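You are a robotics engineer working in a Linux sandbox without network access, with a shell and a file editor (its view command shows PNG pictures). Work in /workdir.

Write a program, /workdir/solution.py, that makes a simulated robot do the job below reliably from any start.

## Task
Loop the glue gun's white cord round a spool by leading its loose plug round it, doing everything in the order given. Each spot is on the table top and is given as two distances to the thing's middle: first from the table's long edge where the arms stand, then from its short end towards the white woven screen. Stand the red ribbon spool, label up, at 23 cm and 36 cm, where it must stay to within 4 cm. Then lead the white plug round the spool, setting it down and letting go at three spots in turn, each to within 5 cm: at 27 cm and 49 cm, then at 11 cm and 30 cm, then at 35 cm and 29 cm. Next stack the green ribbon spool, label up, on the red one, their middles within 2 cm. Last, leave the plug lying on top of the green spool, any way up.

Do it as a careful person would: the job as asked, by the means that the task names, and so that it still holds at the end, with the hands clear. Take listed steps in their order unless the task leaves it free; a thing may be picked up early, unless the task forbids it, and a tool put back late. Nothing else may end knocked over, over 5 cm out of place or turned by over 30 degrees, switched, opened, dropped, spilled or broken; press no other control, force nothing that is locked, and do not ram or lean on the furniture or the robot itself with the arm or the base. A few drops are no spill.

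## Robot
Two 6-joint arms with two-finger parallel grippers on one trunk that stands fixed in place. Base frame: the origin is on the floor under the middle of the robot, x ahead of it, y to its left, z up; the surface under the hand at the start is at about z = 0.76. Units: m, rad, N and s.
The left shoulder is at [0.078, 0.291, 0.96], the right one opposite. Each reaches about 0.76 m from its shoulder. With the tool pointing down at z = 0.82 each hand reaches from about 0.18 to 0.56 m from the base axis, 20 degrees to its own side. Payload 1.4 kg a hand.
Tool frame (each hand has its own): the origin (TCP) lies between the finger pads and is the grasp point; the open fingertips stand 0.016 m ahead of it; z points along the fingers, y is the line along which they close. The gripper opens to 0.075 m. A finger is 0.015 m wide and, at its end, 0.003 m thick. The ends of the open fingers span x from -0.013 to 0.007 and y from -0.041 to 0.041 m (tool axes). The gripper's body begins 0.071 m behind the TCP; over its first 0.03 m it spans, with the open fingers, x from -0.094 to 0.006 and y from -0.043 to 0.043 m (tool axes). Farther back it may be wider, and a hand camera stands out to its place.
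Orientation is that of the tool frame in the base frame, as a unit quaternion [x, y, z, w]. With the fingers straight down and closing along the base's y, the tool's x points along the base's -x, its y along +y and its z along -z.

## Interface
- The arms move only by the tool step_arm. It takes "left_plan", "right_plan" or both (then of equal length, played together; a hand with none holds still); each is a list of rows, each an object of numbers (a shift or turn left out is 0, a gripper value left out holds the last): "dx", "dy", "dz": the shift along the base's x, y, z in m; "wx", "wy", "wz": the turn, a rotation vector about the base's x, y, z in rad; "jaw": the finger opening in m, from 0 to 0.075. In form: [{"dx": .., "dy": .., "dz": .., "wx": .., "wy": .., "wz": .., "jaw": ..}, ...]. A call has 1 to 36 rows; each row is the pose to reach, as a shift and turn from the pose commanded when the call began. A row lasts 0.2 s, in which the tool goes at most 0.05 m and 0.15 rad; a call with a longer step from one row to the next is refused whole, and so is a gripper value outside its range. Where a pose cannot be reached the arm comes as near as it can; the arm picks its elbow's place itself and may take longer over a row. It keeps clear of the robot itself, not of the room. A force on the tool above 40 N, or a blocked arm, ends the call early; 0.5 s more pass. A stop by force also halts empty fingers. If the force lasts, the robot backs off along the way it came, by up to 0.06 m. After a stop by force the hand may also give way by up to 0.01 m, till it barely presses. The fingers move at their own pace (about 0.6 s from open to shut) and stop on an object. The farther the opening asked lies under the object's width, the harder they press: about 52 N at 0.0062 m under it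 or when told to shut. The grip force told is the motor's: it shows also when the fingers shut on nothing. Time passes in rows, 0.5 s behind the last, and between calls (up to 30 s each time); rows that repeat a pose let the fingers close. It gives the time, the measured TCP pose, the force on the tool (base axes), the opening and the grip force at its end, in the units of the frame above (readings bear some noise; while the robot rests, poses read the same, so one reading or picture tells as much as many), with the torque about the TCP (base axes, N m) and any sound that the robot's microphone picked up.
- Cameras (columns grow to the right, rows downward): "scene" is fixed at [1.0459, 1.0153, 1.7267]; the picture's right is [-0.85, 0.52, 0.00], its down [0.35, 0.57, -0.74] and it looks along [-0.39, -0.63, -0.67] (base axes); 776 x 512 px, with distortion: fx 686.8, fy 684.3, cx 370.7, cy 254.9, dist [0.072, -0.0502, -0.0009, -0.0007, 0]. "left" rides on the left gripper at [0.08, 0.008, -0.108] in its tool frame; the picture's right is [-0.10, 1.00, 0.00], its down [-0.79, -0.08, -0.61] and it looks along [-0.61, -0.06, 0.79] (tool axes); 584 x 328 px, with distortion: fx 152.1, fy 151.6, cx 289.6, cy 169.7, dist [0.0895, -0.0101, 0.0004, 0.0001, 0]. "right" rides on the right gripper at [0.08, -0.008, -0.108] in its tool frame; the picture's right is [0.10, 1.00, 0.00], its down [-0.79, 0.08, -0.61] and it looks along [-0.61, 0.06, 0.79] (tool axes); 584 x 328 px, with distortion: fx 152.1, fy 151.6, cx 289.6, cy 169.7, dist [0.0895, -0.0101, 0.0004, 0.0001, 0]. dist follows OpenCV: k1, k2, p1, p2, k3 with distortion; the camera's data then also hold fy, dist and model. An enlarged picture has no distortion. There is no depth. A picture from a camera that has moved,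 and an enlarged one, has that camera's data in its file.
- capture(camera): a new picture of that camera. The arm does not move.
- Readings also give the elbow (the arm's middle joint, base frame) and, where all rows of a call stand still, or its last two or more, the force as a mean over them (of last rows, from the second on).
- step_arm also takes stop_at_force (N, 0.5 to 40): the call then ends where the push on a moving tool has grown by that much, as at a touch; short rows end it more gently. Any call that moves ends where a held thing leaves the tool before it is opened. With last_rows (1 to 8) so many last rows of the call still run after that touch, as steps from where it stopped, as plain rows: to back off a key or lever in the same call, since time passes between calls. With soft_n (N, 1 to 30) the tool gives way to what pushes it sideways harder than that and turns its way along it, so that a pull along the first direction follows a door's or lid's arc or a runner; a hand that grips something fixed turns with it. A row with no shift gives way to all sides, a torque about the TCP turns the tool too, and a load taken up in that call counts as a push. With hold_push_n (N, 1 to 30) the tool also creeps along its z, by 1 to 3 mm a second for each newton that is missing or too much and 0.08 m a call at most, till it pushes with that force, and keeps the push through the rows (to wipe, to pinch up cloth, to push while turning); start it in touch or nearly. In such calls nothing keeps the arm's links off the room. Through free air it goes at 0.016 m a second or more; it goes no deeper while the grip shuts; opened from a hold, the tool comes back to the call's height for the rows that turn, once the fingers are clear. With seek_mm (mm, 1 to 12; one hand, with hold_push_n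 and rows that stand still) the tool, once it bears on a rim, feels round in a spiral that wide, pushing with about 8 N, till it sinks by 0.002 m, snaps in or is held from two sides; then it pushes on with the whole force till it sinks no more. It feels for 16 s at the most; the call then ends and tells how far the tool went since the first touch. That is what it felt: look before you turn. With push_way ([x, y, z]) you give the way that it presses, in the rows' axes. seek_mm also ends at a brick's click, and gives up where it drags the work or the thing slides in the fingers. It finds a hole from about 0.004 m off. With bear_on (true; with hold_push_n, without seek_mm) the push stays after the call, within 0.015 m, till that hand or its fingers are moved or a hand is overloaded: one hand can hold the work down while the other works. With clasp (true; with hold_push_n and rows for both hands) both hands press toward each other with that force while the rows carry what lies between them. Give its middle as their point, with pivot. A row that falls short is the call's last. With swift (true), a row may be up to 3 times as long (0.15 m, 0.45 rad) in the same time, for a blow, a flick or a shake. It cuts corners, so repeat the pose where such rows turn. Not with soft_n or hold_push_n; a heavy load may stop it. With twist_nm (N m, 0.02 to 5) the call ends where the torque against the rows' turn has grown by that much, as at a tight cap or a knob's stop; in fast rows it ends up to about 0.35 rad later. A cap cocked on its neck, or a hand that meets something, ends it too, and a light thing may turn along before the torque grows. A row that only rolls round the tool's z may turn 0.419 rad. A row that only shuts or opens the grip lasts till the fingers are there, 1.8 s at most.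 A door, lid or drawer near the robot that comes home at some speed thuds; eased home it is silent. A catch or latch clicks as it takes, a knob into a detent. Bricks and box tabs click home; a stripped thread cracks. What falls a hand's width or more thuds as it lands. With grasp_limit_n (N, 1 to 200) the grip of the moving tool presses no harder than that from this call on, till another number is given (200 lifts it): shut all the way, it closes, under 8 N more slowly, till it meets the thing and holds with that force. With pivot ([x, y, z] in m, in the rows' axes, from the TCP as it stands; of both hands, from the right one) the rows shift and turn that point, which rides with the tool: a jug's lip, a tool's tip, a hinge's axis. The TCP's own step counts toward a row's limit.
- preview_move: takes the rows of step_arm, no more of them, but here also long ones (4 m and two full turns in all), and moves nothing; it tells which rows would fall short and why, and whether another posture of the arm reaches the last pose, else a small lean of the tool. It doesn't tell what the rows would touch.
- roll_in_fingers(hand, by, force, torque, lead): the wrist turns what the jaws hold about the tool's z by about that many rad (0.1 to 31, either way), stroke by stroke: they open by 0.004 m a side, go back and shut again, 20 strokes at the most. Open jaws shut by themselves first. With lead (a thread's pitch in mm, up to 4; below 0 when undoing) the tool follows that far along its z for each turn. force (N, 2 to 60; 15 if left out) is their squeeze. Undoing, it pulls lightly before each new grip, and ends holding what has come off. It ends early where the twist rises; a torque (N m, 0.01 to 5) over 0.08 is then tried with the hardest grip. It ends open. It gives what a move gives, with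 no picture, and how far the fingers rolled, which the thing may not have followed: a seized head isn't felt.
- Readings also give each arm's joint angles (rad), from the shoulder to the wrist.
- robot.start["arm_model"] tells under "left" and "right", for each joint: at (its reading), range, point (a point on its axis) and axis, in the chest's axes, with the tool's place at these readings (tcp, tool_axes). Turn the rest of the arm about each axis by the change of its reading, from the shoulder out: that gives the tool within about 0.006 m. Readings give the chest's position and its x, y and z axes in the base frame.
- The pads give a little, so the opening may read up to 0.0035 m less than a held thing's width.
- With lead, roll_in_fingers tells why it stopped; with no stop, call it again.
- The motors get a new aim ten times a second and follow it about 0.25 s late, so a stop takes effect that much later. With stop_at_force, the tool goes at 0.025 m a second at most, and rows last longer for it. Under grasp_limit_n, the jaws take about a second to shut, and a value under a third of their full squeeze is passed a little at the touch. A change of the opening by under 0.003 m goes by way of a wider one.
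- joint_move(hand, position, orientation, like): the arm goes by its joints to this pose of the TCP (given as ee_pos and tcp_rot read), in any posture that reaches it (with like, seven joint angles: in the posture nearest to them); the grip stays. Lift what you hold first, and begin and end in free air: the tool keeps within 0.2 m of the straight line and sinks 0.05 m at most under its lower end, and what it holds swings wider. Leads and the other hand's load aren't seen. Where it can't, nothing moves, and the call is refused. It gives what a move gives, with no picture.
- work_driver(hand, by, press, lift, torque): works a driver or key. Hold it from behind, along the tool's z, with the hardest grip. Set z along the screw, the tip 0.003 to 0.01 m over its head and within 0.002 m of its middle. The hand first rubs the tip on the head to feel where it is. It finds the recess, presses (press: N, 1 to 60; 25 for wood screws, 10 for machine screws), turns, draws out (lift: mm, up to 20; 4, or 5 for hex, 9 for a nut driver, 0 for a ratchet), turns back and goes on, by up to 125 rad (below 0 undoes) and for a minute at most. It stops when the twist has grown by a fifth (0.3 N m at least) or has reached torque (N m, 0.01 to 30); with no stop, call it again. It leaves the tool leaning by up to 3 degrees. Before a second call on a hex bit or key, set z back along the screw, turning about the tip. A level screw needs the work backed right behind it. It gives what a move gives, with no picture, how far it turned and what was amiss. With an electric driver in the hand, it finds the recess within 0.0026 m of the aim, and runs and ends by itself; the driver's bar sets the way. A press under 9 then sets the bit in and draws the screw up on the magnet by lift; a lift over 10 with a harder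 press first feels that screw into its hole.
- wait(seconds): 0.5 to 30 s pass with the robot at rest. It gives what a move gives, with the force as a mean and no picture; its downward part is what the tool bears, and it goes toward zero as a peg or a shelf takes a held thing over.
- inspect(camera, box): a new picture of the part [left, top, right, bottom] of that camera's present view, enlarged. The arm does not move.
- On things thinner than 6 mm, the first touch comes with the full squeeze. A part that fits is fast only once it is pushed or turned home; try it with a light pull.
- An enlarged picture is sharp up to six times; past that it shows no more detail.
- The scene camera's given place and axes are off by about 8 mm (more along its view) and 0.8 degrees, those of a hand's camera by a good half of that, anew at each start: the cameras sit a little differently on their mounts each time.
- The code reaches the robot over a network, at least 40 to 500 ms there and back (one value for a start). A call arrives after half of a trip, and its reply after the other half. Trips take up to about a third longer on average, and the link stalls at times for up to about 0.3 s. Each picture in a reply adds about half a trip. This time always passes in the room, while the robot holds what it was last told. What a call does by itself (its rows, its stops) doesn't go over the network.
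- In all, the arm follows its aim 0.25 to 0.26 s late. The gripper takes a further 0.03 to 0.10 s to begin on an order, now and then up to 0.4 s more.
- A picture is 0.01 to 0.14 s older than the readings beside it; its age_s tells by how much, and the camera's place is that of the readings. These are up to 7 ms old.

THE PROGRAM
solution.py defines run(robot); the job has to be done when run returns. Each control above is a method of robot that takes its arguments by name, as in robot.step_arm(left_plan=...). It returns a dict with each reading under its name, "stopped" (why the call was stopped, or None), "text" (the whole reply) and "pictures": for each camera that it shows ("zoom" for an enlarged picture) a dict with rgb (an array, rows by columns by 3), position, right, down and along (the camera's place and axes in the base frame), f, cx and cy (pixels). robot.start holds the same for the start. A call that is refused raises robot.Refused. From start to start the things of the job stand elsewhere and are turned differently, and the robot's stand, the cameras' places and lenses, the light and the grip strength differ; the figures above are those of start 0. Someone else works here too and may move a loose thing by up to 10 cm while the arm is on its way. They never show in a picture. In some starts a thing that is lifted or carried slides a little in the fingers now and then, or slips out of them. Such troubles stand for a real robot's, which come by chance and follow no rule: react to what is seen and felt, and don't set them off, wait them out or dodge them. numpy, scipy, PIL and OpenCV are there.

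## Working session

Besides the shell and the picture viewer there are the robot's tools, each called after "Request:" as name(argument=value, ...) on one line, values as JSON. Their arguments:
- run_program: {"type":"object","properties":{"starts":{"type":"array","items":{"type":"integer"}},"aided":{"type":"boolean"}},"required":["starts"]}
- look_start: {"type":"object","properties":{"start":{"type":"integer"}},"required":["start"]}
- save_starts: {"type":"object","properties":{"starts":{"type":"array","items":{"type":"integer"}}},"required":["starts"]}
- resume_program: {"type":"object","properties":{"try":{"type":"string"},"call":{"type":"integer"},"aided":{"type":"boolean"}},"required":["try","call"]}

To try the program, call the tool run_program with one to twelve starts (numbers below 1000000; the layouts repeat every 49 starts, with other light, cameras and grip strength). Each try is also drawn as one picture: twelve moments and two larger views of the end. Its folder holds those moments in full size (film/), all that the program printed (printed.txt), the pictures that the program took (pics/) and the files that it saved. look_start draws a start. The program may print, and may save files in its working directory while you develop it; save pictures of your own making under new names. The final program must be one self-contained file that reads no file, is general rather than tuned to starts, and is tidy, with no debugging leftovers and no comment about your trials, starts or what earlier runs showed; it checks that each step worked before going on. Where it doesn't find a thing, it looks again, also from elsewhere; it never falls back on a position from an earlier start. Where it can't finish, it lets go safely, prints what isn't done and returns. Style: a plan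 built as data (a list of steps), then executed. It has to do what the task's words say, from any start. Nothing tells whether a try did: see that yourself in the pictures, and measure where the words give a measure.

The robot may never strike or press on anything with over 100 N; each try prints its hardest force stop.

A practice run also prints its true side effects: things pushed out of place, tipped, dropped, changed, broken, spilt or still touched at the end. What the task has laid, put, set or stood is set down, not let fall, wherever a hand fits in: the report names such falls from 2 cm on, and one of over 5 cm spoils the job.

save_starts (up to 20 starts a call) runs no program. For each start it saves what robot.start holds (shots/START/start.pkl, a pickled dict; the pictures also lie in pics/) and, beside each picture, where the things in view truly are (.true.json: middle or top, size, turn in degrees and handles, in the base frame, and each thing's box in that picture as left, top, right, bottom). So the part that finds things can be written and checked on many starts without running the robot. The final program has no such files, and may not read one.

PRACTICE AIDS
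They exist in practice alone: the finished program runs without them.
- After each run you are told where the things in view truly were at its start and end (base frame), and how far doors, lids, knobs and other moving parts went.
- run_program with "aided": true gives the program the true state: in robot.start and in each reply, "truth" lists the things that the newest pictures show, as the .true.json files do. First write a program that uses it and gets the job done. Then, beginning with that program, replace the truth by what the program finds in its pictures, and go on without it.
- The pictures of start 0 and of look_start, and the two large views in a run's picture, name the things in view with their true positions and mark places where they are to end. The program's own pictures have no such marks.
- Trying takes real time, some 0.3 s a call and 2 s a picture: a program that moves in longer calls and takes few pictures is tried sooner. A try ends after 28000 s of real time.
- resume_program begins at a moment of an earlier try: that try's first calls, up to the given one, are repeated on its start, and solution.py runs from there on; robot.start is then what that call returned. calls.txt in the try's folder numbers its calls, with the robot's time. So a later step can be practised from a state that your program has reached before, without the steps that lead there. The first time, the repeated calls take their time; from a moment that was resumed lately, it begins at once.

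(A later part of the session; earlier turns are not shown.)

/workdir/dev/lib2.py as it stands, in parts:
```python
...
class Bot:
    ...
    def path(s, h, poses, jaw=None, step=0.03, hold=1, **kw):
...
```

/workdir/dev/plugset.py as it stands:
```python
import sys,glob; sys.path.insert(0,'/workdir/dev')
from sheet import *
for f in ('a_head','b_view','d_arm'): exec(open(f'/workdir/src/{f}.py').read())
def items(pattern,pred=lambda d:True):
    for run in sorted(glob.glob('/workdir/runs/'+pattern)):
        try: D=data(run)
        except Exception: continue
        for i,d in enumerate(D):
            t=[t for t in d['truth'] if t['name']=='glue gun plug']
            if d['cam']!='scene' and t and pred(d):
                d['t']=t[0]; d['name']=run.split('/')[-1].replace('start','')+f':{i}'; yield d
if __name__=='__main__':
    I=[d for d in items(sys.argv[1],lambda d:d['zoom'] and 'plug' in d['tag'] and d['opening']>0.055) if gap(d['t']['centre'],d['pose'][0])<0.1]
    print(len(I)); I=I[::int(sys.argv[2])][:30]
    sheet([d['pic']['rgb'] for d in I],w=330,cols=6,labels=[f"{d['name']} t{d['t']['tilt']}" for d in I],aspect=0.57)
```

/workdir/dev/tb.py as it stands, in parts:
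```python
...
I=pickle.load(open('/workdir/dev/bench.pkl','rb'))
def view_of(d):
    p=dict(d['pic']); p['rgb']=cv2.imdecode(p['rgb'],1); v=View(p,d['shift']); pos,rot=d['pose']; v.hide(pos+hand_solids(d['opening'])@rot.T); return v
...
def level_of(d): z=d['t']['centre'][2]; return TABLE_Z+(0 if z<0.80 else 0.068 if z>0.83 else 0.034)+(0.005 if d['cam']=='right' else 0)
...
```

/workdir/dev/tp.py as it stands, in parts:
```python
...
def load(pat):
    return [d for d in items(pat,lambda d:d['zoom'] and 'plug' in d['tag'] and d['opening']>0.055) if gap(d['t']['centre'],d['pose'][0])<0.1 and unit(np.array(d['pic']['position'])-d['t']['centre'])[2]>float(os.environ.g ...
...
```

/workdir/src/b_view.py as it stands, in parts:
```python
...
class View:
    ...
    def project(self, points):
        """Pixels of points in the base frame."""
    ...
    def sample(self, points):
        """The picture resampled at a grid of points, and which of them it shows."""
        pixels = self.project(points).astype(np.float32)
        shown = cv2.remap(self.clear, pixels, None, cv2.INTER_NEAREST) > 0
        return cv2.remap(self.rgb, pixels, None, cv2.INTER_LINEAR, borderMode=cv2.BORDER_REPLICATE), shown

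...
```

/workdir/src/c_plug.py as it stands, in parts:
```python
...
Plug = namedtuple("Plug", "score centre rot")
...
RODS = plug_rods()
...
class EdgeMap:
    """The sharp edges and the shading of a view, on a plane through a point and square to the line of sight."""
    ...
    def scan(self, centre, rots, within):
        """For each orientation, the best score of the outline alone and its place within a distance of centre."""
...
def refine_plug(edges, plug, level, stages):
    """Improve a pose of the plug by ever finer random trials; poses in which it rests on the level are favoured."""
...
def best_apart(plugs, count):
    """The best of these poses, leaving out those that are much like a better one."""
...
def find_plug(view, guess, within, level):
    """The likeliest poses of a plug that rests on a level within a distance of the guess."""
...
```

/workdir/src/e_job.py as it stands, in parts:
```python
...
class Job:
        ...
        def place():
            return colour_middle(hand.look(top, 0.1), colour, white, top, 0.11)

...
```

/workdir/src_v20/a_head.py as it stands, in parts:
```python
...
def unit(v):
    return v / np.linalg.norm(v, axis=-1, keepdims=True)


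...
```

```bash
cd /workdir && cat src/e_job.py
```

```text
# ---------------------------------------------------------------- the job

class Unfinished(Exception):
    """A step could not be done."""


Carry = namedtuple("Carry", "cost hand grasp rots")


def clearance(pos, rot, obstacles):
    """Least distance from the open hand at these poses to the table and to upright cylinders."""
    outline = hand_outline(OPEN)
    points = pos[..., None, :] + outline @ np.swapaxes(rot, -1, -2)
    least = points[..., 2] - TABLE_Z - 0.1 * np.maximum(-outline[:, 2], 0)
    for top, radius in obstacles:
        least = np.minimum(least, outside(gap(points, top) - radius, points[..., 2] - top[2]) - 0.006)
    return least.min(-1)


def strain(hand, pos, rot, obstacles):
    """How awkward these poses are for a hand: 0 if easy, 10 or more if it can't take them."""
    spare = hand.reach.spare(pos, rot)
    cost = np.where(spare > 0.004, 20 * np.maximum(0.03 - spare, 0), 10.0)
    cost += 100 * np.maximum(0.002 - clearance(pos, rot, obstacles), 0)
    return cost + 100 * np.maximum(0.015 - hand.reach.room(pos, rot), 0)


def back_off(rot):
    """The way out from a grip: back along the fingers and a little upwards."""
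    return 0.02 * UP - 0.035 * rot[..., 2]


class Job:
    def __init__(self, robot):
        self.link = Link(robot)
        self.hands = [Hand(self.link, name) for name in ("left", "right")]
        self.scene = View(robot.start["pictures"]["scene"])
        self.corner = self.table_axes = None
        self.spools = {}
        self.plug, self.sightings = None, []

    def spot(self, from_edge, from_end):
        return self.corner + np.array([from_edge, from_end]) @ self.table_axes

    def park(self, hand):
        place = at_height(hand.reach.base * [1, 1.5, 1] + [0.16, 0, 0], 1.0)
        if np.linalg.norm(hand.aim[0] - place) > 0.03:
            hand.travel(place, hand.reach.facing(place, 0.2), OPEN)

    def take_turn(self, hand):
        for other in self.hands:
            if other is not hand:
                self.park(other)

    def obstacles(self, but=None):
        found = [(top, SPOOL_RADIUS) for colour, top in self.spools.items() if colour != but]
        if self.plug and but != "plug":
            found.append((self.plug.centre + 0.015 * UP, 0.025))
        return found

    # ---- the table

    def measure_edge(self, hand, inward, places):
        """Find an edge from above, looking along it, then measure it with the fingers close over it."""
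        along = np.cross(UP, inward) * (1 if inward[1] else -1)
        rot = tool_rotation(heading(along), 0.0, 0.0, 0.0)
        for place in places:
            hand.travel(place, rot, OPEN)
            hand.look(hand.pose()[0], 0.05)
            rough = table_edge(hand.look(), inward, place + 0.1 * along, 0.25)
            if rough is None:
                continue
            over = place - rough[1] * ((place - rough[0]) @ rough[1] - 0.04)
            hand.travel(at_height(over, TABLE_Z + 0.06), rot)
            hand.look(hand.pose()[0], 0.05)
            edge = table_edge(hand.look(), inward, over + 0.03 * along, 0.14)
            note("edge", rough, edge)
            if edge is not None:
                return over - edge[1] * ((over - edge[0]) @ edge[1]), edge[1]
        raise Unfinished("the table's edges were not found")

    def measure_table(self):
        hand = self.hands[0]
        self.take_turn(hand)
        on_end, from_end = self.measure_edge(hand, -np.eye(3)[1], np.array([[0.4, 0.4, 0.95], [0.34, 0.52, 0.98], [0.45, 0.3, 0.98]]))
        places = on_end * [0, 1, 0] + np.array([[0.28, -0.33, 0.95], [0.34, -0.25, 1.0], [0.24, -0.4, 1.0]])
        on_edge, inward = self.measure_edge(hand, np.eye(3)[0], places)
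        inward = unit(inward + np.cross(UP, from_end))
        self.table_axes = np.array([inward, np.cross(inward, UP)])
        self.corner = at_height(on_edge + self.table_axes[1] * ((on_end - on_edge) @ self.table_axes[1]), TABLE_Z)
        note("corner", self.corner, np.degrees(heading(inward)), "goal", self.spot(0.23, 0.36))

    # ---- spools

    def search_views(self):
        """Pictures of the whole work place: the fixed camera's first, then the hands' from several places."""
        yield View(self.link.robot.capture(camera="scene")["pictures"]["scene"])
        for hand, spot in ((1, (0.2, 0.6)), (0, (0.22, 0.3)), (1, (0.3, 0.48)), (0, (0.28, 0.45))):
            hand, place = self.hands[hand], at_height(self.spot(*spot), 0.95)
            self.take_turn(hand)
            rot = hand.reach.facing(place, 0.15)
            hand.travel(place, rot, OPEN)
            yield hand.look()

    def search_spool(self, colour):
        for view in self.search_views():
            middle = at_height(self.spot(0.27, 0.45), TABLE_Z + SPOOL_HEIGHT)
            top = spot_spool(view, colour, table_colour(view), middle, (0.3, 0.42))
            if top is not None:
                self.spools[colour] = top
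                return
        raise Unfinished(f"the {colour} spool was not found")

    def see_spool(self, hand, colour, wide=False):
        """Measure a spool with the hand camera where it stands now; the middle of its top, or None."""
        guess = self.spools[colour]
        view = hand.look() if wide else hand.look(guess, 0.06)
        white = table_colour(view)
        rough = spot_spool(view, colour, white, guess, 0.16)
        if rough is None:
            if not wide:
                return self.see_spool(hand, colour, True)
            del self.spools[colour]
            return None
        if wide or gap(rough, guess) > 0.03:
            view, guess = hand.look(rough, 0.07), rough
        found = measure_spool(view, colour, white, guess)
        note("spool", colour, found)
        if found is None:
            self.spools[colour] = rough
            return None
        self.spools[colour] = found[0]
        return found[0]

    def plan_spool(self, colour, goal):
        """The hand and its orientations for taking the spool and for standing its top at goal, or None."""
        best = (5.0, None)
        lean, toward = np.meshgrid(np.arange(0, 0.9, 0.04), np.arange(-1.2, 1.21, 0.15), indexing="ij")
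        for hand in self.hands:
            ends = []
            for top in (self.spools[colour], goal):
                rot = tool_rotation(heading(top - hand.reach.base) + toward, lean, 0.0, 0.0)
                pos = top - SPOOL_GRIP * UP + np.zeros_like(rot[..., 0])
                others = [o for o in self.obstacles(colour) if gap(o[0], top) > 0.02]
                cost = 0.4 * abs(toward) + np.maximum(*(strain(hand, pos + z * UP, rot, others) for z in (0.0, 0.05)))
                ends.append((cost.min(1), rot[np.arange(len(rot)), cost.argmin(1)]))
            total = ends[0][0] + ends[1][0] + lean[:, 0]
            if total.min() < best[0]:
                best = (total.min(), (hand, ends[0][1][total.argmin()], ends[1][1][total.argmin()]))
        return best[1]

    def grip_spool(self, hand, colour, rot):
        """Centre the open fingers over the spool, lower them round it and shut them."""
        planned = self.spools[colour]
        hand.travel(planned + 0.05 * UP, rot, OPEN)
        top = self.see_spool(hand, colour)
        if top is None or gap(top, planned) > 0.05:
            return False
        for _ in range(5):
            hover = top + 0.028 * UP
            if np.linalg.norm(hover - hand.pose()[0]) > 0.012:
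                hand.follow([(hover, rot)], 0.015)
            hand.settle(hover, rot, (0.004, 0.0008, 0.005))
            top = self.see_spool(hand, colour)
            if top is None or gap(top, planned) > 0.05:
                return False
            off = (top - hand.pose()[0]) * FLAT @ rot
            note("  off", off)
            if abs(off[1]) < 0.0013 and abs(off[0]) < 0.005:
                break
        grip = top - SPOOL_GRIP * UP
        hand.shift((grip - hand.pose()[0]) * UP, 0.008)
        for _ in range(3):
            short = (grip - hand.pose()[0])[2]
            if short > -0.003 or hand.aim[0][2] < grip[2] - 0.018:
                break
            hand.shift(short * UP)
        note("  at", hand.pose()[0] - grip)
        if hand.pose()[0][2] < grip[2] + 0.008:
            hand.set_jaw(0.0, SPOOL_FORCE)
            note("  opening", hand.opening())
            if hand.opening() > 2 * SPOOL_RADIUS - 0.006:
                return True
            hand.set_jaw(OPEN)
        hand.follow([(top + 0.05 * UP, rot)], 0.015)
        return False

    def set_down(self, hand, level):
        """Lower the hand towards a level until what it holds bears on something."""
        hand.shift(UP * min(level + 0.006 - hand.pose()[0][2], 0.0), 0.008)
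        for _ in range(8):
            before = hand.pose()[0][2]
            hand.shift(-0.004 * UP)
            now = hand.pose()[0][2]
            note("  down", now - level, before - now, hand.aim[0][2] - now)
            if now < level - 0.012 or (before - now < 0.0015 and hand.aim[0][2] < now - 0.008):
                break

    def move_spool(self, colour, goal):
        """Carry a spool low over the table and stand it with its top at goal."""
        plan = self.plan_spool(colour, goal)
        if plan is None:
            raise Unfinished(f"the {colour} spool is out of reach")
        hand, take, put = plan
        note("PLAN", colour, hand.name, np.degrees(np.arccos(-take[2, 2])))
        self.take_turn(hand)
        if not self.grip_spool(hand, colour, take):
            return None
        pos, rot = hand.pose()
        held = rot.T @ (self.spools[colour] - pos)
        lift = max(pos[2] + 0.03, goal[2] + 0.02)
        end = goal - put @ held
        hand.follow([(at_height(pos, lift), take), (at_height(end, lift), put)], 0.02, ease=True)
        if hand.opening() > SPOOL_RADIUS:
            hand.settle(at_height(end, lift), put, (0.003, 0.003, 0.01))
            self.set_down(hand, end[2])
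        hand.set_jaw(OPEN)
        self.spools[colour] = at_height(hand.pose()[0] + hand.pose()[1] @ held, goal[2])
        hand.follow([(hand.aim[0] + 0.075 * UP, hand.aim[1])], 0.012, ease=True)
        return self.see_spool(hand, colour)

    def bring_spool(self, colour, goal, tolerance):
        """Move a spool until it is seen to stand at goal; from one hand to the other if neither reaches both ends."""
        for _ in range(6):
            if colour not in self.spools:
                self.search_spool(colour)
            relay = at_height(self.spot(*RELAY_SPOT), TABLE_Z + SPOOL_HEIGHT)
            target = goal if self.plan_spool(colour, goal) else relay
            top = self.move_spool(colour, target)
            if top is not None and gap(top, goal) < tolerance and abs(top[2] - goal[2]) < SPOOL_HEIGHT / 2:
                return
        raise Unfinished(f"the {colour} spool would not stand in its place")

    # ---- the plug

    def overlook(self, point, height, hand=None):
        """Bring a hand, the nearer one unless told, to where its camera looks steeply down on a point."""
        hand = hand or min(self.hands, key=lambda hand: gap(hand.reach.base, point))
        self.take_turn(hand)
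        place = point + 0.04 * unit((point - hand.reach.base) * FLAT) + height * UP
        hand.travel(place, hand.reach.facing(place), OPEN)
        return hand

    def see_plug(self, hand, within=0.04):
        """Measure the plug with the hand camera where it stands now; True if it shows near where it was thought."""
        guess = self.plug.centre
        view = hand.look(guess, within + 0.035)
        levels = [TABLE_Z] + [top[2] for top in self.spools.values() if gap(top, guess) < 0.06 and guess[2] > top[2]]
        sighting = max((find_plug(view, guess, within, level) for level in levels), key=lambda s: s.poses[0].score)
        still = self.sightings[-2:] if gap(sighting.poses[0].centre, guess) < 0.03 else []
        seen = sighting.poses[0].score > (0.15 if still else 0.27)
        if seen:
            self.sightings = still + [sighting]
            self.plug = agreed_plug(self.sightings)
        note_plug(self, sighting, seen)
        return seen

    def search_plug(self):
        """Look over the table, outwards from where the plug was last, and make sure of it from close by."""
        last = self.plug.centre if self.plug else self.spot(0.38, 0.49)
        spots = [self.spot(a, b) for a in (0.1, 0.24, 0.38, 0.52) for b in np.arange(0.07, 0.8, 0.14)]
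        for spot in [last] + sorted((spot for spot in spots if gap(spot, last) > 0.03), key=lambda spot: gap(spot, last)):
            spot = at_height(spot, TABLE_Z + 0.025)
            hand = self.overlook(spot, 0.13)
            self.plug, self.sightings = Plug(0.0, spot, np.eye(3)), []
            if self.see_plug(hand, 0.085) and self.see_plug(self.overlook(self.plug.centre, 0.08, hand)):
                if len(self.sightings) > 1:
                    return
        self.plug = None
        raise Unfinished("the plug was not found")

    def plug_grip(self):
        """The point at which to grip the plug as it lies, and the level direction in which the fingers close."""
        _, centre, rot = self.plug
        side = unit(np.cross(UP, rot[:, 1]) if abs(rot[2, 1]) < 0.7 else max(rot.T[::2], key=lambda a: -abs(a[2])) * FLAT)
        middle = centre + side * (plug_extent(rot, side) - plug_extent(rot, -side)) / 2
        return middle + UP * max(0.024 - plug_extent(rot, -UP), -0.002), side

    def plan_carry(self, hand, way, turns):
        """The best grasp and orientations for carrying the plug through the places of way, turning it as told."""
        (grip, side), obstacles = self.plug_grip(), self.obstacles("plug")
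        flip, lean = (g.ravel() for g in np.meshgrid([0, np.pi], np.arange(-1.2, 1.21, 0.1)))
        square = tool_rotation(heading(side) + np.pi / 2 + flip, 0, 0, 0)
        square = Rotation.from_rotvec(np.outer(lean, side)).as_matrix() @ square
        twist, tip = (g.ravel() for g in np.meshgrid(np.arange(-0.5, 0.51, 0.1), np.arange(-0.8, 0.81, 0.1)))
        skews = Rotation.from_rotvec(np.outer(twist, UP) + np.outer(tip, np.cross(side, UP)))
        grasps = skews.as_matrix()[None] @ square[:, None]
        pos = grip - grasps @ PLUG_GRIP
        take = np.maximum(*(strain(hand, pos + part * back_off(grasps), grasps, obstacles) for part in (0.0, 0.8)))
        take += skews.magnitude() + 2 * np.maximum(skews.magnitude() - 0.3, 0)

        short = np.arange(-2.4, 2.41, 0.15)
        rots = turn_z(turns + np.outer(short, np.linspace(0, 1, len(way) + 1)[1:]))[None] @ square[:, None, None]
        strains = strain(hand, way - rots @ PLUG_GRIP, rots, obstacles)
        put = strains[..., -1] + 0.1 * np.minimum(strains[..., :-1], 3).sum(-1) + 0.8 * short ** 2
        rolls = hand.reach.wrist_angles(way - rots @ PLUG_GRIP, rots)[..., 3]
        put += np.where((abs(np.diff(rolls)) < 2.5).all(-1), 0.0, np.inf)
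        jump = abs(hand.reach.wrist_angles(pos, grasps)[..., 3, None] - rolls[:, None, :, 0]) > 2.5
        total = np.where(jump, np.inf, take[:, :, None] + put[:, None] + 0.4 * abs(lean)[:, None, None])
        i, j, k = np.unravel_index(total.argmin(), total.shape)
        note("  plan", hand.name, total.min(), np.degrees([lean[i], twist[j], tip[j], short[k]]).round())
        return Carry(total.min(), hand, grasps[i, j], rots[i, k])

    def grip_plug(self, hand, rot):
        """Bring the fingers round the plug's body and shut them; True if they hold it."""
        planned, side = self.plug_grip()
        for distance in (1.7, 0.8):
            hover = self.plug_grip()[0] - rot @ PLUG_GRIP + distance * back_off(rot)
            hand.travel(hover, rot, OPEN) if distance > 1 else hand.follow([(hover, rot)])
            if distance < 1:
                hand.settle(hover, rot, (0.004, 0.004, 0.005))
            if not self.see_plug(hand) and (distance > 1 or not self.see_plug(hand, 0.02)):
                self.sightings = []
            if not self.sightings or gap(self.plug_grip()[0], planned) > 0.03 or abs(self.plug_grip()[1] @ side) < 0.9:
                hand.follow([(hover + (1.7 - distance) * back_off(rot), rot)], ease=True)
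                return False
        grip = self.plug_grip()[0] - rot @ PLUG_GRIP
        hand.shift(grip - hand.pose()[0])
        hand.settle(grip, rot, (0.004, 0.005, 0.003), 2)
        hand.set_jaw(0.0, PLUG_FORCE)
        note("  opening", hand.opening(), hand.pose()[0] - grip)
        if PLUG_WIDTHS[0] < hand.opening() < PLUG_WIDTHS[1]:
            return True
        self.let_go(hand)
        return False

    def let_go(self, hand):
        """Open the fingers slowly, so that the plug settles between them, and draw them back."""
        hand.send([{"jaw": opening} for opening in np.repeat(np.arange(hand.opening() + 0.004, OPEN, 0.004), 2).tolist() + [OPEN] * 2][-36:])
        self.sightings = []
        hand.follow([(hand.aim[0] + 1.7 * back_off(hand.aim[1]), hand.aim[1])], ease=True)

    def watch_spool(self, hand, colour):
        """Post a hand beside the work place; returns a function that tells how far the spool has moved since."""
        top, side = self.spools[colour], np.sign(hand.reach.base[1]) * np.eye(3)[1]
        hand.travel(at_height(top + 0.27 * side, 0.95), tool_rotation(heading(-side), 0.0, 0.0, 0.0), OPEN)
        white = table_colour(hand.look())

        def place():
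            return colour_middle(hand.look(top, 0.1), colour, white, top, 0.11)

        def moved():
            now = place()
            note("   drift", np.round((now - first) * 100, 1) if now is not None and first is not None else None)
            return np.inf if now is None or first is None else gap(now, first)

        first = place()
        return moved

    def carry_plug(self, hands, places, turns, allowed=None):
        """Carry the plug through these places, which lie on the levels it should clear, and set it down at the last.

        Returns how many of the places it got to. With allowed, the other hand's camera watches the red spool:
        if the cord drags it farther than that, the plug is brought back and None is returned.
        """
        height = self.plug_grip()[0][2] - self.plug.centre[2] + plug_extent(self.plug.rot, -UP)
        way = np.array([at_height(self.plug.centre, max(places[0][2], self.sightings[-1].level)), *places]) + (height + 0.012) * UP
        carry = min((self.plan_carry(hand, way, np.r_[0, turns]) for hand in hands), key=lambda carry: carry.cost)
        if carry.cost >= 10:
            raise Unfinished("the plug is out of reach")
        hand = carry.hand
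        self.take_turn(hand)
        moved = allowed and self.watch_spool(self.hands[hand is self.hands[0]], "red")
        if not self.grip_plug(hand, carry.grasp):
            return 0
        way[0] = at_height(self.plug_grip()[0], way[0][2])
        poses, reached = list(zip(way - carry.rots @ PLUG_GRIP, carry.rots)), 0
        for i, pose in enumerate(poses):
            steps = zip(*hand.reach.between(*map(np.array, zip(hand.aim, pose)), 0.03)) if moved and i else [pose]
            dragged = any(hand.follow([step], 0.02, ease=True) is None or moved and moved() > allowed for step in steps)
            note_way(self, hand, i, pose)
            if dragged:
                pose, reached = poses[0], None
                hand.follow(poses[:i][::-1], 0.02, ease=True)
            if dragged or hand.opening() < PLUG_WIDTHS[0]:
                break
            reached = i
        if hand.opening() >= PLUG_WIDTHS[0]:
            hand.settle(*pose, (0.004, 0.004, 0.01), 2)
            self.set_down(hand, pose[0][2] - 0.012)
        self.plug = self.plug._replace(centre=at_height(hand.pose()[0], min(hand.pose()[0][2], way[-1][2])))
        note_held(self, hand)
        self.let_go(hand)
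        if moved:
            moved()
        if not self.see_plug(self.overlook(self.plug.centre, 0.09, hand), 0.06):
            self.search_plug()
        return reached

    def lead_plug(self, hands, route, allowed=None):
        """Lead the plug along a route and leave it lying at its end; False if that would drag the red spool."""
        places = [self.spot(from_edge, from_end) + height * UP for from_edge, from_end, height, _ in route]
        turns, goal = np.radians([row[3] for row in route]), places[-1]
        for _ in range(8):
            if not self.sightings:
                self.search_plug()
            done = self.carry_plug(hands, places, turns, allowed)
            if done is None:
                return False
            if done < len(places):
                places, turns = places[done:], turns[done:] - np.r_[0, turns][done]
            elif gap(self.plug.centre, goal) < 0.03:
                return True
            else:
                miss = (goal - self.plug.centre) * FLAT
                places, turns = [goal + 0.03 * unit(miss), goal + 0.012 * unit(miss)], np.zeros(2)
        raise Unfinished("the plug would not stay at its spot")


SPOOL_GRIP, SPOOL_FORCE = 0.011, 20
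PLUG_GRIP, PLUG_FORCE, PLUG_WIDTHS = np.array([-0.003, 0.0, 0.0]), 30, (0.018, 0.06)
RELAY_SPOT = (0.17, 0.36)
```

```bash
cd /workdir && cat dev/x.py dev/rec.py dev/ph.py dev/stages.py dev/fits.py dev/pk.py
```

```text
def rel(j,p): return np.round((np.asarray(p)-j.o)*100,1) if hasattr(j,'o') else p
def pose_text(rot):
    a=Rotation.from_matrix(rot).as_euler('ZXY',degrees=True); return f'{(a[0]+90+180)%360-180:.0f}/{a[1]:.0f}/{a[2]:.0f}'
def note_plug(j,s,seen):
    t=_TRUTH.get('plug'); p=j.plug if seen else s.poses[0]; _DATA[-1]['fit']=(tuple(s.poses[0]),tuple(p),s.level); _DATA[-1]['shift']=s.edges.eye-_DATA[-1]['pic']['position']
    note('   SEE',f'{s.poses[0].score:.2f}',rel(j,p.centre),pose_text(p.rot),'|',*([rel(j,t['centre']),(t['yaw']+90+180)%360-180,t['tilt']] if t else []),'i',len(_DATA)-1,'call',j.link.robot.n)
def note_way(j,hand,i,pose):
    sh,tu=hand.error(*pose); note('   WAY',i,hand.name[0],rel(j,hand.pose()[0]),'off',np.round(sh*100,1),round(np.degrees(tu.magnitude())),hand.opening())
    if getattr(j,'film',None): snap(j,f'{j.film}.{i}')
def note_held(j,hand):
    note('   HELD',rel(j,hand.pose()[0]),round(hand.opening(),3))
    if getattr(j,'film',None): snap(j,f'{j.film}.h')
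def snap(j,tag):
    c=j.scene.project(j.o+[0.07,-0.05,0.03]).astype(int); w,h=(135,89) if '.' not in tag else (180,119)
    c=np.clip(c,[w,h],[776-w,512-h]); r=j.link.robot.inspect(camera='scene',box=[int(c[0]-w),int(c[1]-h),int(c[0]+w),int(c[1]+h)]); _DATA[-1]['tag']=tag
    t=_TRUTH.get('plug')
    if t: note(tag,'plug',rel(j,t['centre']),(t['yaw']+270)%360-180,t['tilt'],*[rel(j,x['centre']) for x in r['truth'] if x['name']=='ribbon spool'],'call',j.link.robot.n)
def begin(robot):
    robot=_Rec(robot); j=Job(robot)
    f=[t for t in robot.start['truth'] if t['name']=='craft table far end'][0]['top']
    j.corner=np.array([f[0]-0.35,f[1]+0.22,TABLE_Z]); j.table_axes=np.array([[1.0,0,0],[0,-1.0,0]]); j.o=j.spot(0.23,0.36); note('origin',j.o)
    return robot,j
def R_(*rows): return [(0.23+x,0.36-y,z,t) for x,y,z,t in rows]
def stage(j,tag):
    for h in j.hands: j.park(h)
    snap(j,tag)
def cord(j): return np.degrees(heading(j.plug.rot[:,1]))
def to_stack(j):
    left,right=j.hands; top=SPOOL_HEIGHT*UP
    j.search_spool('red'); j.search_spool('green')
    j.bring_spool('green',j.spot(0.24,0.08)+top,0.04)
    j.bring_spool('red',j.o+top,0.012)
    j.search_plug(); note('hook',cord(j)); snap(j,'start')
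    j.lead_plug(j.hands,R_((0.08,-0.14,0.01,0),(-0.03,-0.15,0.01,-5),(0.03,-0.14,0,-15))); stage(j,'s1')
    j.natural=cord(j); note('natural',j.natural)
    j.film='s2'
    low=j.natural<25 and j.lead_plug([right],R_((-0.06,-0.14,0,-10),(-0.14,-0.07,0,-30),(-0.16,0.02,0,-50),(-0.13,0.065,0,-50)),0.015)
    if not low: j.lead_plug(j.hands,R_((-0.10,-0.09,0.16,-10),(-0.17,0.08,0.14,-25),(-0.125,0.06,0,-25)))
    note('low2',low); stage(j,'s2'); j.film='s3'
    low=low and j.lead_plug([left],R_((-0.11,0.12,0,-25),(0,0.15,0,-60),(0.09,0.12,0,-80),(0.12,0.08,0,-70)),0.018)
    if not low: j.lead_plug([left],R_((-0.12,0.08,0.18,0),(0,0.15,0.16,-10),(0.14,0.09,0.1,-20),(0.12,0.08,0,-20)))
    note('low3',low); j.low=low; stage(j,'s3'); j.film=None
    j.see_spool(j.overlook(j.spools['red'],0.07,left),'red')
    j.bring_spool('green',at_height(j.spools['red'],TABLE_Z+2*SPOOL_HEIGHT),0.01); stage(j,'stacked')
def on_top(j,tag,over,turn,hands=None):
    g=at_height(j.spools['green'],TABLE_Z+2*SPOOL_HEIGHT); j.film=tag
    for _ in range(4):
        if not j.sightings: j.search_plug()
        if j.carry_plug(hands or j.hands,[g+[*over,0.01],g],np.radians([turn,turn]))==2: break
    stage(j,tag); j.link.robot.wait(seconds=2); snap(j,tag+'w')
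    t=_TRUTH['plug']; return t['centre'][2]>0.825
def run(robot):
    robot,j=begin(robot)
    try:
        to_stack(j)
        turn=(j.natural-20-cord(j)+180)%360-180; note('turn',turn)
        ok=on_top(j,'end',(-0.05,-0.03),turn)
        for k in range(2):
            if ok: break
            j.see_spool(j.overlook(j.spools['green'],0.07,j.hands[0]),'green')
            ok=on_top(j,f'end{k}',(-0.03,-0.02),0)
        note('RESULT',ok)
    except Unfinished as e: note('UNFINISHED',e)
    except Exception: note('CRASH',_tb.format_exc())
    finally: _pickle.dump(_DATA,open('data.pkl','wb'))

# ---- development recorder
import pickle as _pickle, traceback as _tb
_LOG=open('log.txt','w'); _DATA=[]; _TRUTH={}
np.set_printoptions(precision=4,suppress=True,linewidth=200)
def note(*a):
    print(*[round(x,4) if isinstance(x,float) else x for x in a],file=_LOG); _LOG.flush()
class _Rec:
    def __init__(s,r): s._r=r; s.start=r.start; s.Refused=r.Refused; s.last=r.start; s.tag=''; s.n=0
    def __getattr__(s,name):
        f=getattr(s._r,name)
        def call(**kw):
            r=f(**kw); s.n+=1
            if 'time_s' in r: s.last=r
            if r.get('stopped'): note('   STOP',name,r['stopped'])
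            extra=[l for l in r['text'].split('\n') if 'sound' in l or 'short' in l or 'heard' in l]
            if extra: note('   TEXT',extra[0][:10],extra[0][-95:])
            for t in r.get('truth') or []:
                if t['name']=='glue gun plug': _TRUTH['plug']=t
            for k,p in r.get('pictures',{}).items():
                cam=kw.get('camera',k); q=dict(p); q['rgb']=None
                q['jpg']=cv2.imencode('.png',p['rgb'])[1]
                _DATA.append(dict(n=s.n,cam=cam,zoom=k=='zoom',tag=_tb.extract_stack()[-4].name+'/'+_tb.extract_stack()[-3].name,pic=q,t=s.last['time_s'],
                    truth=[t for t in r.get('truth') or [] if t['name'] in('glue gun plug','ribbon spool','craft table far end')],
                    pose=None if cam=='scene' else (np.array(s.last[cam+'_ee_pos']),Rotation.from_quat(s.last[cam+'_tcp_rot']).as_matrix()),
                    opening=None if cam=='scene' else s.last[cam+'_opening']))
            return r
        return call
import sys,re
for a in sys.argv[1:]:
    print('==',a); out=[]
    for l in open('/workdir/runs/'+a.replace('_','_start')+'/log.txt'):
        l=re.sub(r'\s+',' ',l).strip().replace('[ ','[').replace(' ]',']')
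        if l.startswith('drift'): out.append('d%.1f'%sum(float(x)**2 for x in re.findall(r'-?[\d.]+',l))**.5 if '[' in l else 'dNone')
        m=re.match(r'(\S+) plug \[(\S+) (\S+) (\S+)\] (\S+) (\S+) (.*) call',l)
        if m and not re.match(r'(s\d|end\d?)\.\d|end\d?w',m[1]):
            sp=' '.join('(%.1f,%.1f%s)'%(float(x),float(y),'' if abs(float(z)-1.7)<.3 or abs(float(z)-5.1)<.3 else ' z'+z) for x,y,z in re.findall(r'\[(\S+) (\S+) (\S+)\]',m[7]) if abs(float(y))<20)
            out.append('\n %s P(%.1f,%.1f,%.1f) h%.0f t%s %s'%(m[1],*map(float,m.groups()[1:5]),m[6],sp))
        if l.startswith(('STOP','UNFIN','CRASH')): out.append(l[:70])
    print(*out)
import sys; sys.path.insert(0,'/workdir/dev')
from sheet import *
import glob
for f in ('a_head','b_view'): exec(open(f'/workdir/src/{f}.py').read())
ims=[];L=[]; tags=sys.argv[1].split(',')
for r in sum([sorted(glob.glob('/workdir/runs/'+a.replace('_','_start'))) for a in sys.argv[2:]],[]):
  D=data(r); l=open(r+'/log.txt').readline(); o=np.array(l[l.index('[')+1:l.index(']')].split(),float)
  for t in tags:
    d=[d for d in D if d['cam']=='scene' and d['tag']==t]
    if not d: ims.append(np.zeros((10,10,3))); L.append(''); continue
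    d=d[-1]; v=View(d['pic']); im=v.rgb
    if not d['zoom']:
        c=v.project(o+[0.08,-0.08,0.02]).astype(int); im=np.pad(v.rgb,((200,200),(200,200),(0,0)))[c[1]+200-100:c[1]+200+100,c[0]+200-150:c[0]+200+150]
    ims.append(im); L.append(r.split('/')[-1].replace('start','')+' '+t)
n=len(tags) if len(tags)>2 else 6 if len(ims)>8 else 4
n=n if n<7 else (n+1)//2
sheet(ims,w=min(400,1900//n),cols=n,labels=L,aspect=0.66)
from tp import *
ims=[];L=[]
for a in sys.argv[1:]:
    run,idx=a.split(':'); D=data(glob.glob('/workdir/runs/'+run.replace('_','_start'))[0])
    for i in eval('['+idx+']'):
        d=D[i]; im=np.ascontiguousarray(d['pic']['rgb']); v=View(d['pic'])
        if 'fit' in d:
            v.position=v.position+d.get('shift',0)
            for f,col in zip(d['fit'][:2],((255,0,0),(0,0,255))):
                p,w,l=plug_outline(f[1][None],f[2][None],v.position)
                for q in v.project(p[0][l[0]>0]): cv2.circle(im,tuple(q.round().astype(int)),1,col,-1)
        ims.append(im); L.append(f'{run}:{i}')
sheet(ims,w=480,cols=min(4,len(ims)),aspect=0.57,labels=L)
"""pk.py 021_46:2,3 021_12:5,6 -> sheet of recorded pictures"""
import sys; sys.path.insert(0,'/workdir/dev')
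from sheet import *
ims=[];L=[]
for a in sys.argv[1:]:
    r,k=a.split(':'); D=data('/workdir/runs/'+r.replace('_','_start'))
    for i in map(int,k.split(',')): ims.append(D[i]['pic']['rgb']); L.append(f'{r} {i}')
n=min(len(ims),3 if len(ims)<7 else 4); sheet(ims,w=1400//max(n,3),cols=n,labels=L,aspect=0.58)
```

```bash
cd /workdir && cat dev/tb.py dev/tp.py dev/sheet.py dev/mk.py; ls runs | tail -30; ls *.pkl dev/*.pkl 2>/dev/null
```

```text
"""tb.py step [offset]: detector benchmark; env SUB='a=>b;..'"""
from tp import *
from multiprocessing import Pool
I=pickle.load(open('/workdir/dev/bench.pkl','rb'))
def view_of(d):
    p=dict(d['pic']); p['rgb']=cv2.imdecode(p['rgb'],1); v=View(p,d['shift']); pos,rot=d['pose']; v.hide(pos+hand_solids(d['opening'])@rot.T); return v
def errs(p,t):
    ty=np.radians(t['yaw']); hy=heading(p.rot[:,1])
    c=[wrap(hy-ty-np.pi/2)]+([wrap(heading(p.rot[:,0])-ty)] if t['tilt']>25 else [])+([wrap(hy-ty),wrap(hy-ty+np.pi),wrap(hy-ty+np.pi/2)] if t['tilt']>60 else [])
    return gap(p.centre,np.array(t['centre']))*1000,np.degrees(min(c,key=abs)),np.degrees(np.arccos(p.rot[2,2]))-t['tilt']
def isbad(e,t): return e[0]>38 or abs(e[1])>(20 if t['tilt']<25 else 35) or abs(e[2])>22
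def level_of(d): z=d['t']['centre'][2]; return TABLE_Z+(0 if z<0.80 else 0.068 if z>0.83 else 0.034)+(0.005 if d['cam']=='right' else 0)
def new(i):
    d=I[i]; v=view_of(d); C=np.array(d['t']['centre']); lev=level_of(d)
    t0=time.time(); P=find_plug(v,C+[0.012,-0.01,0.005],0.045,lev); p=P[0]; t=d['t']
    return (i,p.score,*errs(p,t),(p.centre[2]-plug_extent(p.rot,-UP)-lev)*1000,time.time()-t0,np.degrees(np.arcsin(unit(v.position-C)[2])),isbad(errs(p,t),t),all(isbad(errs(q,t),t) for q in P)),[tuple(q) for q in P]
if __name__=='__main__':
    K=range(int(sys.argv[2]) if len(sys.argv)>2 else 0,len(I),int(sys.argv[1]))
    with Pool(2) as P: N=P.map(new,K)
    pickle.dump(N,open('/tmp/tb.pkl','wb'))
    E=np.array([n[0] for n in N],float); bad=E[:,8]>0
    print(os.environ.get('SUB','')[:60],'n',len(E),'bad',bad.sum(),'top3bad',int(E[:,9].sum()),'posbad',(E[:,2]>38).sum(),'z',np.percentile(E[~bad,5],[5,25,50,75,95]).round(),'tilt',np.percentile(abs(E[~bad,4]),[50,90]).round(),'time',E[:,6].mean().round(2),'good',np.percentile(E[~bad,1],[0,5,50]).round(2),'by elev',[(int(bad[(E[:,7]>a)&(E[:,7]<=b)].sum()),int(((E[:,7]>a)&(E[:,7]<=b)).sum())) for a,b in((0,45),(45,60),(60,72),(72,90))])
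    k=np.nonzero(bad)[0][:24]
    if len(k): sheet([draw(view_of(I[int(E[i,0])]),*N[i][1][0][1:]) for i in k],w=200,cols=8,aspect=1,labels=['%d %.2f %.0f %.0f t%d'%(*E[i,[0,1,3,4]],I[int(E[i,0])]['t']['tilt']) for i in k])
import os; os.environ['OMP_NUM_THREADS']='1'
from plugset import *
import time
_s=open('/workdir/src/c_plug.py').read()
for _r in os.environ.get('SUB','').split(';'):
    if _r: _a,_b=_r.split('=>'); assert _a in _s,_a; _s=_s.replace(_a,_b)
exec(_s); cv2.setNumThreads(1)
def view_of(d):
    v=View(d['pic']); pos,rot=d['pose']; v.hide(pos+hand_solids(d['opening'])@rot.T); return v
def draw(v,c,R_,edges=False):
    e=EdgeMap(v,c,0.05); im=np.ascontiguousarray(cv2.resize(v.sample(e.points)[0],None,fx=2,fy=2)); im=np.clip((im-im.mean())*1.5+150,0,255).astype(np.uint8)
    if edges: im=np.dstack([cv2.resize(np.hypot(e.sharp[...,0],e.sharp[...,1]),None,fx=2,fy=2)*255]*3).astype(np.uint8)
    p,w,l=plug_outline(c[None],R_[None],v.position)
    for q in e.pixels(p[0][l[0]>0]): cv2.circle(im,tuple((q*2+0.5).round().astype(int)),1,(255,0,0),-1)
    return im
def one(d,within=0.04):
    v=view_of(d); t=d['t']; C=np.array(t['centre']); lev=TABLE_Z+(0 if C[2]<0.80 else 0.068 if C[2]>0.83 else 0.034)
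    t0=time.time(); s,c,R_=find_plug(v,C+[0.01,-0.01,0.005],within,lev)
    e=(s,gap(c,C)*1000,(c[2]-C[2])*1000,np.degrees(min(wrap(heading(R_[:,1])-np.radians(t['yaw']+90)),wrap(heading(R_[:,0])-np.radians(t['yaw'])),key=abs)),np.degrees(np.arccos(R_[2,2]))-t['tilt'],time.time()-t0)
    return e,c,R_
def load(pat):
    return [d for d in items(pat,lambda d:d['zoom'] and 'plug' in d['tag'] and d['opening']>0.055) if gap(d['t']['centre'],d['pose'][0])<0.1 and unit(np.array(d['pic']['position'])-d['t']['centre'])[2]>float(os.environ.get('STEEP',0))]
if __name__=='__main__':
    I=load(sys.argv[1])[::int(sys.argv[2])]; r=[one(d) for d in I]; E=np.array([x[0] for x in r])
    bad=(E[:,1]>25)|(abs(E[:,3])>20)|(abs(E[:,4])>25); print(len(I),'bad',bad.sum(),'median',np.median(abs(E),0).round(2),'score pct',np.percentile(E[~bad,0],[0,10,50]).round(2),'bad scores',E[bad,0].round(2))
    k=list(np.nonzero(bad)[0][:16]); k+=list(np.nonzero(~bad)[0])[:24-len(k)]
    sheet([draw(view_of(I[i]),*r[i][1:],edges=len(sys.argv)>3) for i in k],w=240,cols=8,aspect=1,labels=[I[i]['name']+' %.2f %.0f %.0f'%(E[i,0],E[i,3],E[i,4]) for i in k])
import sys,pickle,cv2,numpy as np
def data(run):
    D=pickle.load(open(run+'/data.pkl','rb'))
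    for d in D:
        if d['pic'].get('jpg') is not None: d['pic']['rgb']=cv2.imdecode(d['pic'].pop('jpg'),1)
    return D
def sheet(ims,out='/workdir/dev/a.png',w=300,cols=6,labels=None,aspect=0.6):
    o=[]
    for i,im in enumerate(ims):
        if im.ndim==2: im=np.dstack([im]*3)
        im=np.clip(im,0,255).astype(np.uint8)
        h=int(w*aspect); s=min(w/im.shape[1],h/im.shape[0])
        im=cv2.resize(np.ascontiguousarray(im[:,:,::-1]),(int(im.shape[1]*s),int(im.shape[0]*s)),interpolation=cv2.INTER_AREA)
        im=np.pad(im,((0,h-im.shape[0]),(0,w-im.shape[1]),(0,0)))
        cv2.putText(im,str(labels[i] if labels else i),(3,14),0,0.45,(255,0,255),1); o.append(im)
    while len(o)%cols: o.append(o[0]*0)
    cv2.imwrite(out,np.vstack([np.hstack(o[i:i+cols]) for i in range(0,len(o),cols)]))
if __name__=='__main__':
    D=data(sys.argv[1])
    idx=[i for i,d in enumerate(D) if len(sys.argv)<3 or eval(sys.argv[2])]
    w=int(sys.argv[3]) if len(sys.argv)>3 else 300
    sheet([D[i]['pic']['rgb'] for i in idx],w=w,cols=1800//w,labels=[f"{i} c{D[i]['n']} {D[i]['cam']} {D[i]['tag']}" for i in idx])
"""collect see_plug pictures into one benchmark file"""
from tp import *
out=[]
for pat in sys.argv[2:]:
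    L=list(items(pat,lambda d:d['zoom'] and 'plug' in d['tag'] and d['opening']>0.055)); sh={}
    for d in L:
        if 'shift' not in d:
            s=camera_shift(View(d['pic']),*d['pose'],d['opening'])
            if s is not None: sh.setdefault((d['name'].split(':')[0],d['cam']),[]).append(s)
    last={}
    for d in L:
        if 'shift' not in d: d['shift']=d['pose'][1]@np.median(sh.get((d['name'].split(':')[0],d['cam']),[np.zeros(3)]),0)
        v=View(d['pic'],d['shift']); pos,rot=d['pose']; v.hide(pos+hand_solids(d['opening'])@rot.T); C=np.array(d['t']['centre'])
        near=v.sample((C+np.random.default_rng(0).normal(0,0.012,(40,3)))[None])[1].mean()
        key=(d['name'].split(':')[0],d['cam'],tuple((pos/0.015).round()),tuple((C/0.005).round()))
        if near>0.9 and gap(C,pos)<0.15 and key not in last:
            last[key]=1; p=dict(d['pic']); p['rgb']=cv2.imencode('.png',p['rgb'])[1]
            out.append(dict(pic=p,shift=d['shift'],pose=d['pose'],opening=d['opening'],t=d['t'],name=d['name'],cam=d['cam']))
    print(pat,len(out))
pickle.dump(out,open(sys.argv[1],'wb'))
015_start0
016_start0
016_start10
016_start11
017_start0
017_start17
017_start45
017_start48
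018_start11
018_start13
018_start44
018_start45
018_start48
018_start6
019_start0
020_start0
020_start10
021_start0
021_start10
021_start12
021_start13
021_start18
021_start22
021_start37
021_start39
021_start4
021_start43
021_start46
021_start48
022_start4
dev/bench.pkl
dev/cand.pkl
dev/feat.pkl
dev/ref.pkl
```

```bash
cd /workdir && cat >> src/c_plug.py <<'EOF'

def track_plug(view, plug, within, level):
    """The pose of a plug that is turned about as given and lies within a distance of the given place."""
    edges = EdgeMap(view, plug.centre, within + 0.055)
    rots = Rotation.from_rotvec(0.17 * np.r_[np.zeros((1, 3)), np.eye(3), -np.eye(3)]).as_matrix() @ plug.rot
    starts = [start for size in (0.9, 1.0, 1.1) for start in edges.scan(edges.eye + (plug.centre - edges.eye) / size, rots, within)]
    return best_apart([refine_plug(edges, start, level, range(4, 18)) for start in best_apart(starts, 4)], 1)[0]

EOF
cat > dev/fp.py <<'EOF'
from tb import *
N={int(n[0][0]):n for n in pickle.load(open('/tmp/tb.pkl','rb'))} if os.path.exists('/tmp/tb.pkl') else {}
def go(i):
    d=I[i]; v=view_of(d); lev=level_of(d); rng=np.random.default_rng(i)
    P=[Plug(*q) for q in N[i][1]]; p=P[0]; el=N[i][0][7]
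    g=Plug(0,p.centre+np.r_[rng.normal(0,0.012,2),rng.normal(0,0.004)],Rotation.from_rotvec(rng.normal(0,0.1,3)).as_matrix()@p.rot)
    t0=time.time(); q=track_plug(v,g,0.04,lev); dt=time.time()-t0
    out=[i,el,p.score,q.score,np.linalg.norm(np.cross(q.centre-p.centre,unit(p.centre-v.position)))*1000,(q.centre-p.centre)[2]*1000,np.degrees(Rotation.from_matrix(q.rot@p.rot.T).magnitude()),dt]
    # the plug is blotted out
    v2=view_of(d); pts=p.centre+np.r_[RODS[0][:-20]*1.7]@p.rot.T
    m=np.zeros(v2.rgb.shape[:2],np.uint8); cv2.fillConvexPoly(m,cv2.convexHull(v2.project(pts).round().astype(np.int32)),1)
    a=rng.uniform(0,6.3); off=0.075*np.array([np.cos(a),np.sin(a),0])
    sh=v.sample((p.centre+off+rng.normal(0,0.012,(40,3)))[None])[1].mean()
    out+=[sh,track_plug(v,g._replace(centre=g.centre+off),0.03,lev).score,find_plug(v,p.centre+off,0.03,lev)[0].score if i%3==0 and sh>0.8 else np.nan]
    return out
if __name__=='__main__':
    K=[i for i,n in N.items() if not n[0][8]]
    with Pool(2) as P: E=np.array(P.map(go,K))
    pc=lambda x:np.nanpercentile(x,[0,5,25,50,75,95,100]).round(2)
    print(len(E)); print('find',pc(E[:,2])); print('steep',pc(E[E[:,1]>58,2])); print('track',pc(E[:,3])); print('lat',pc(E[:,4])); print('dz',pc(E[:,5])); print('rot',pc(E[:,6])); print('t',E[:,7].mean())
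    ok=E[:,8]>0.8; print(ok.sum(),'fp track',pc(E[ok,9]),'fp find',pc(E[ok,10]))
EOF
cd dev; ls -la /tmp/tb.pkl; time python3 tb.py 2 && time python3 fp.py
```

```text
-rw-r--r-- 1 agent agent 111676 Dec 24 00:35 /tmp/tb.pkl
 n 163 bad 12 top3bad 7 posbad 5 z [-19. -13.  -6.  -1.   7.] tilt [ 3. 11.] time 3.35 good [0.11 0.2  0.48] by elev [(9, 61), (3, 45), (0, 39), (0, 18)]
151
find [0.11 0.2  0.36 0.48 0.67 0.83 0.91]
steep [0.12 0.27 0.46 0.63 0.73 0.86 0.91]
track [0.06 0.21 0.37 0.48 0.67 0.82 0.89]
lat [0.01 0.04 0.1  0.16 0.29 1.25 2.94]
dz [-16.15  -2.2   -0.38   0.12   0.75   4.88  16.78]
rot [ 0.18  0.39  0.75  1.24  2.25  9.67 21.9 ]
t 0.5597553584749335
97 fp track [-0.48 -0.44 -0.34 -0.22 -0.14  0.04  0.52] fp find [-0.19 -0.17 -0.12 -0.04  0.02  0.09  0.1 ]
real	4m40.965s
user	8m46.866s
sys	0m2.258s

real	2m12.645s
user	4m10.480s
sys	0m1.826s
```

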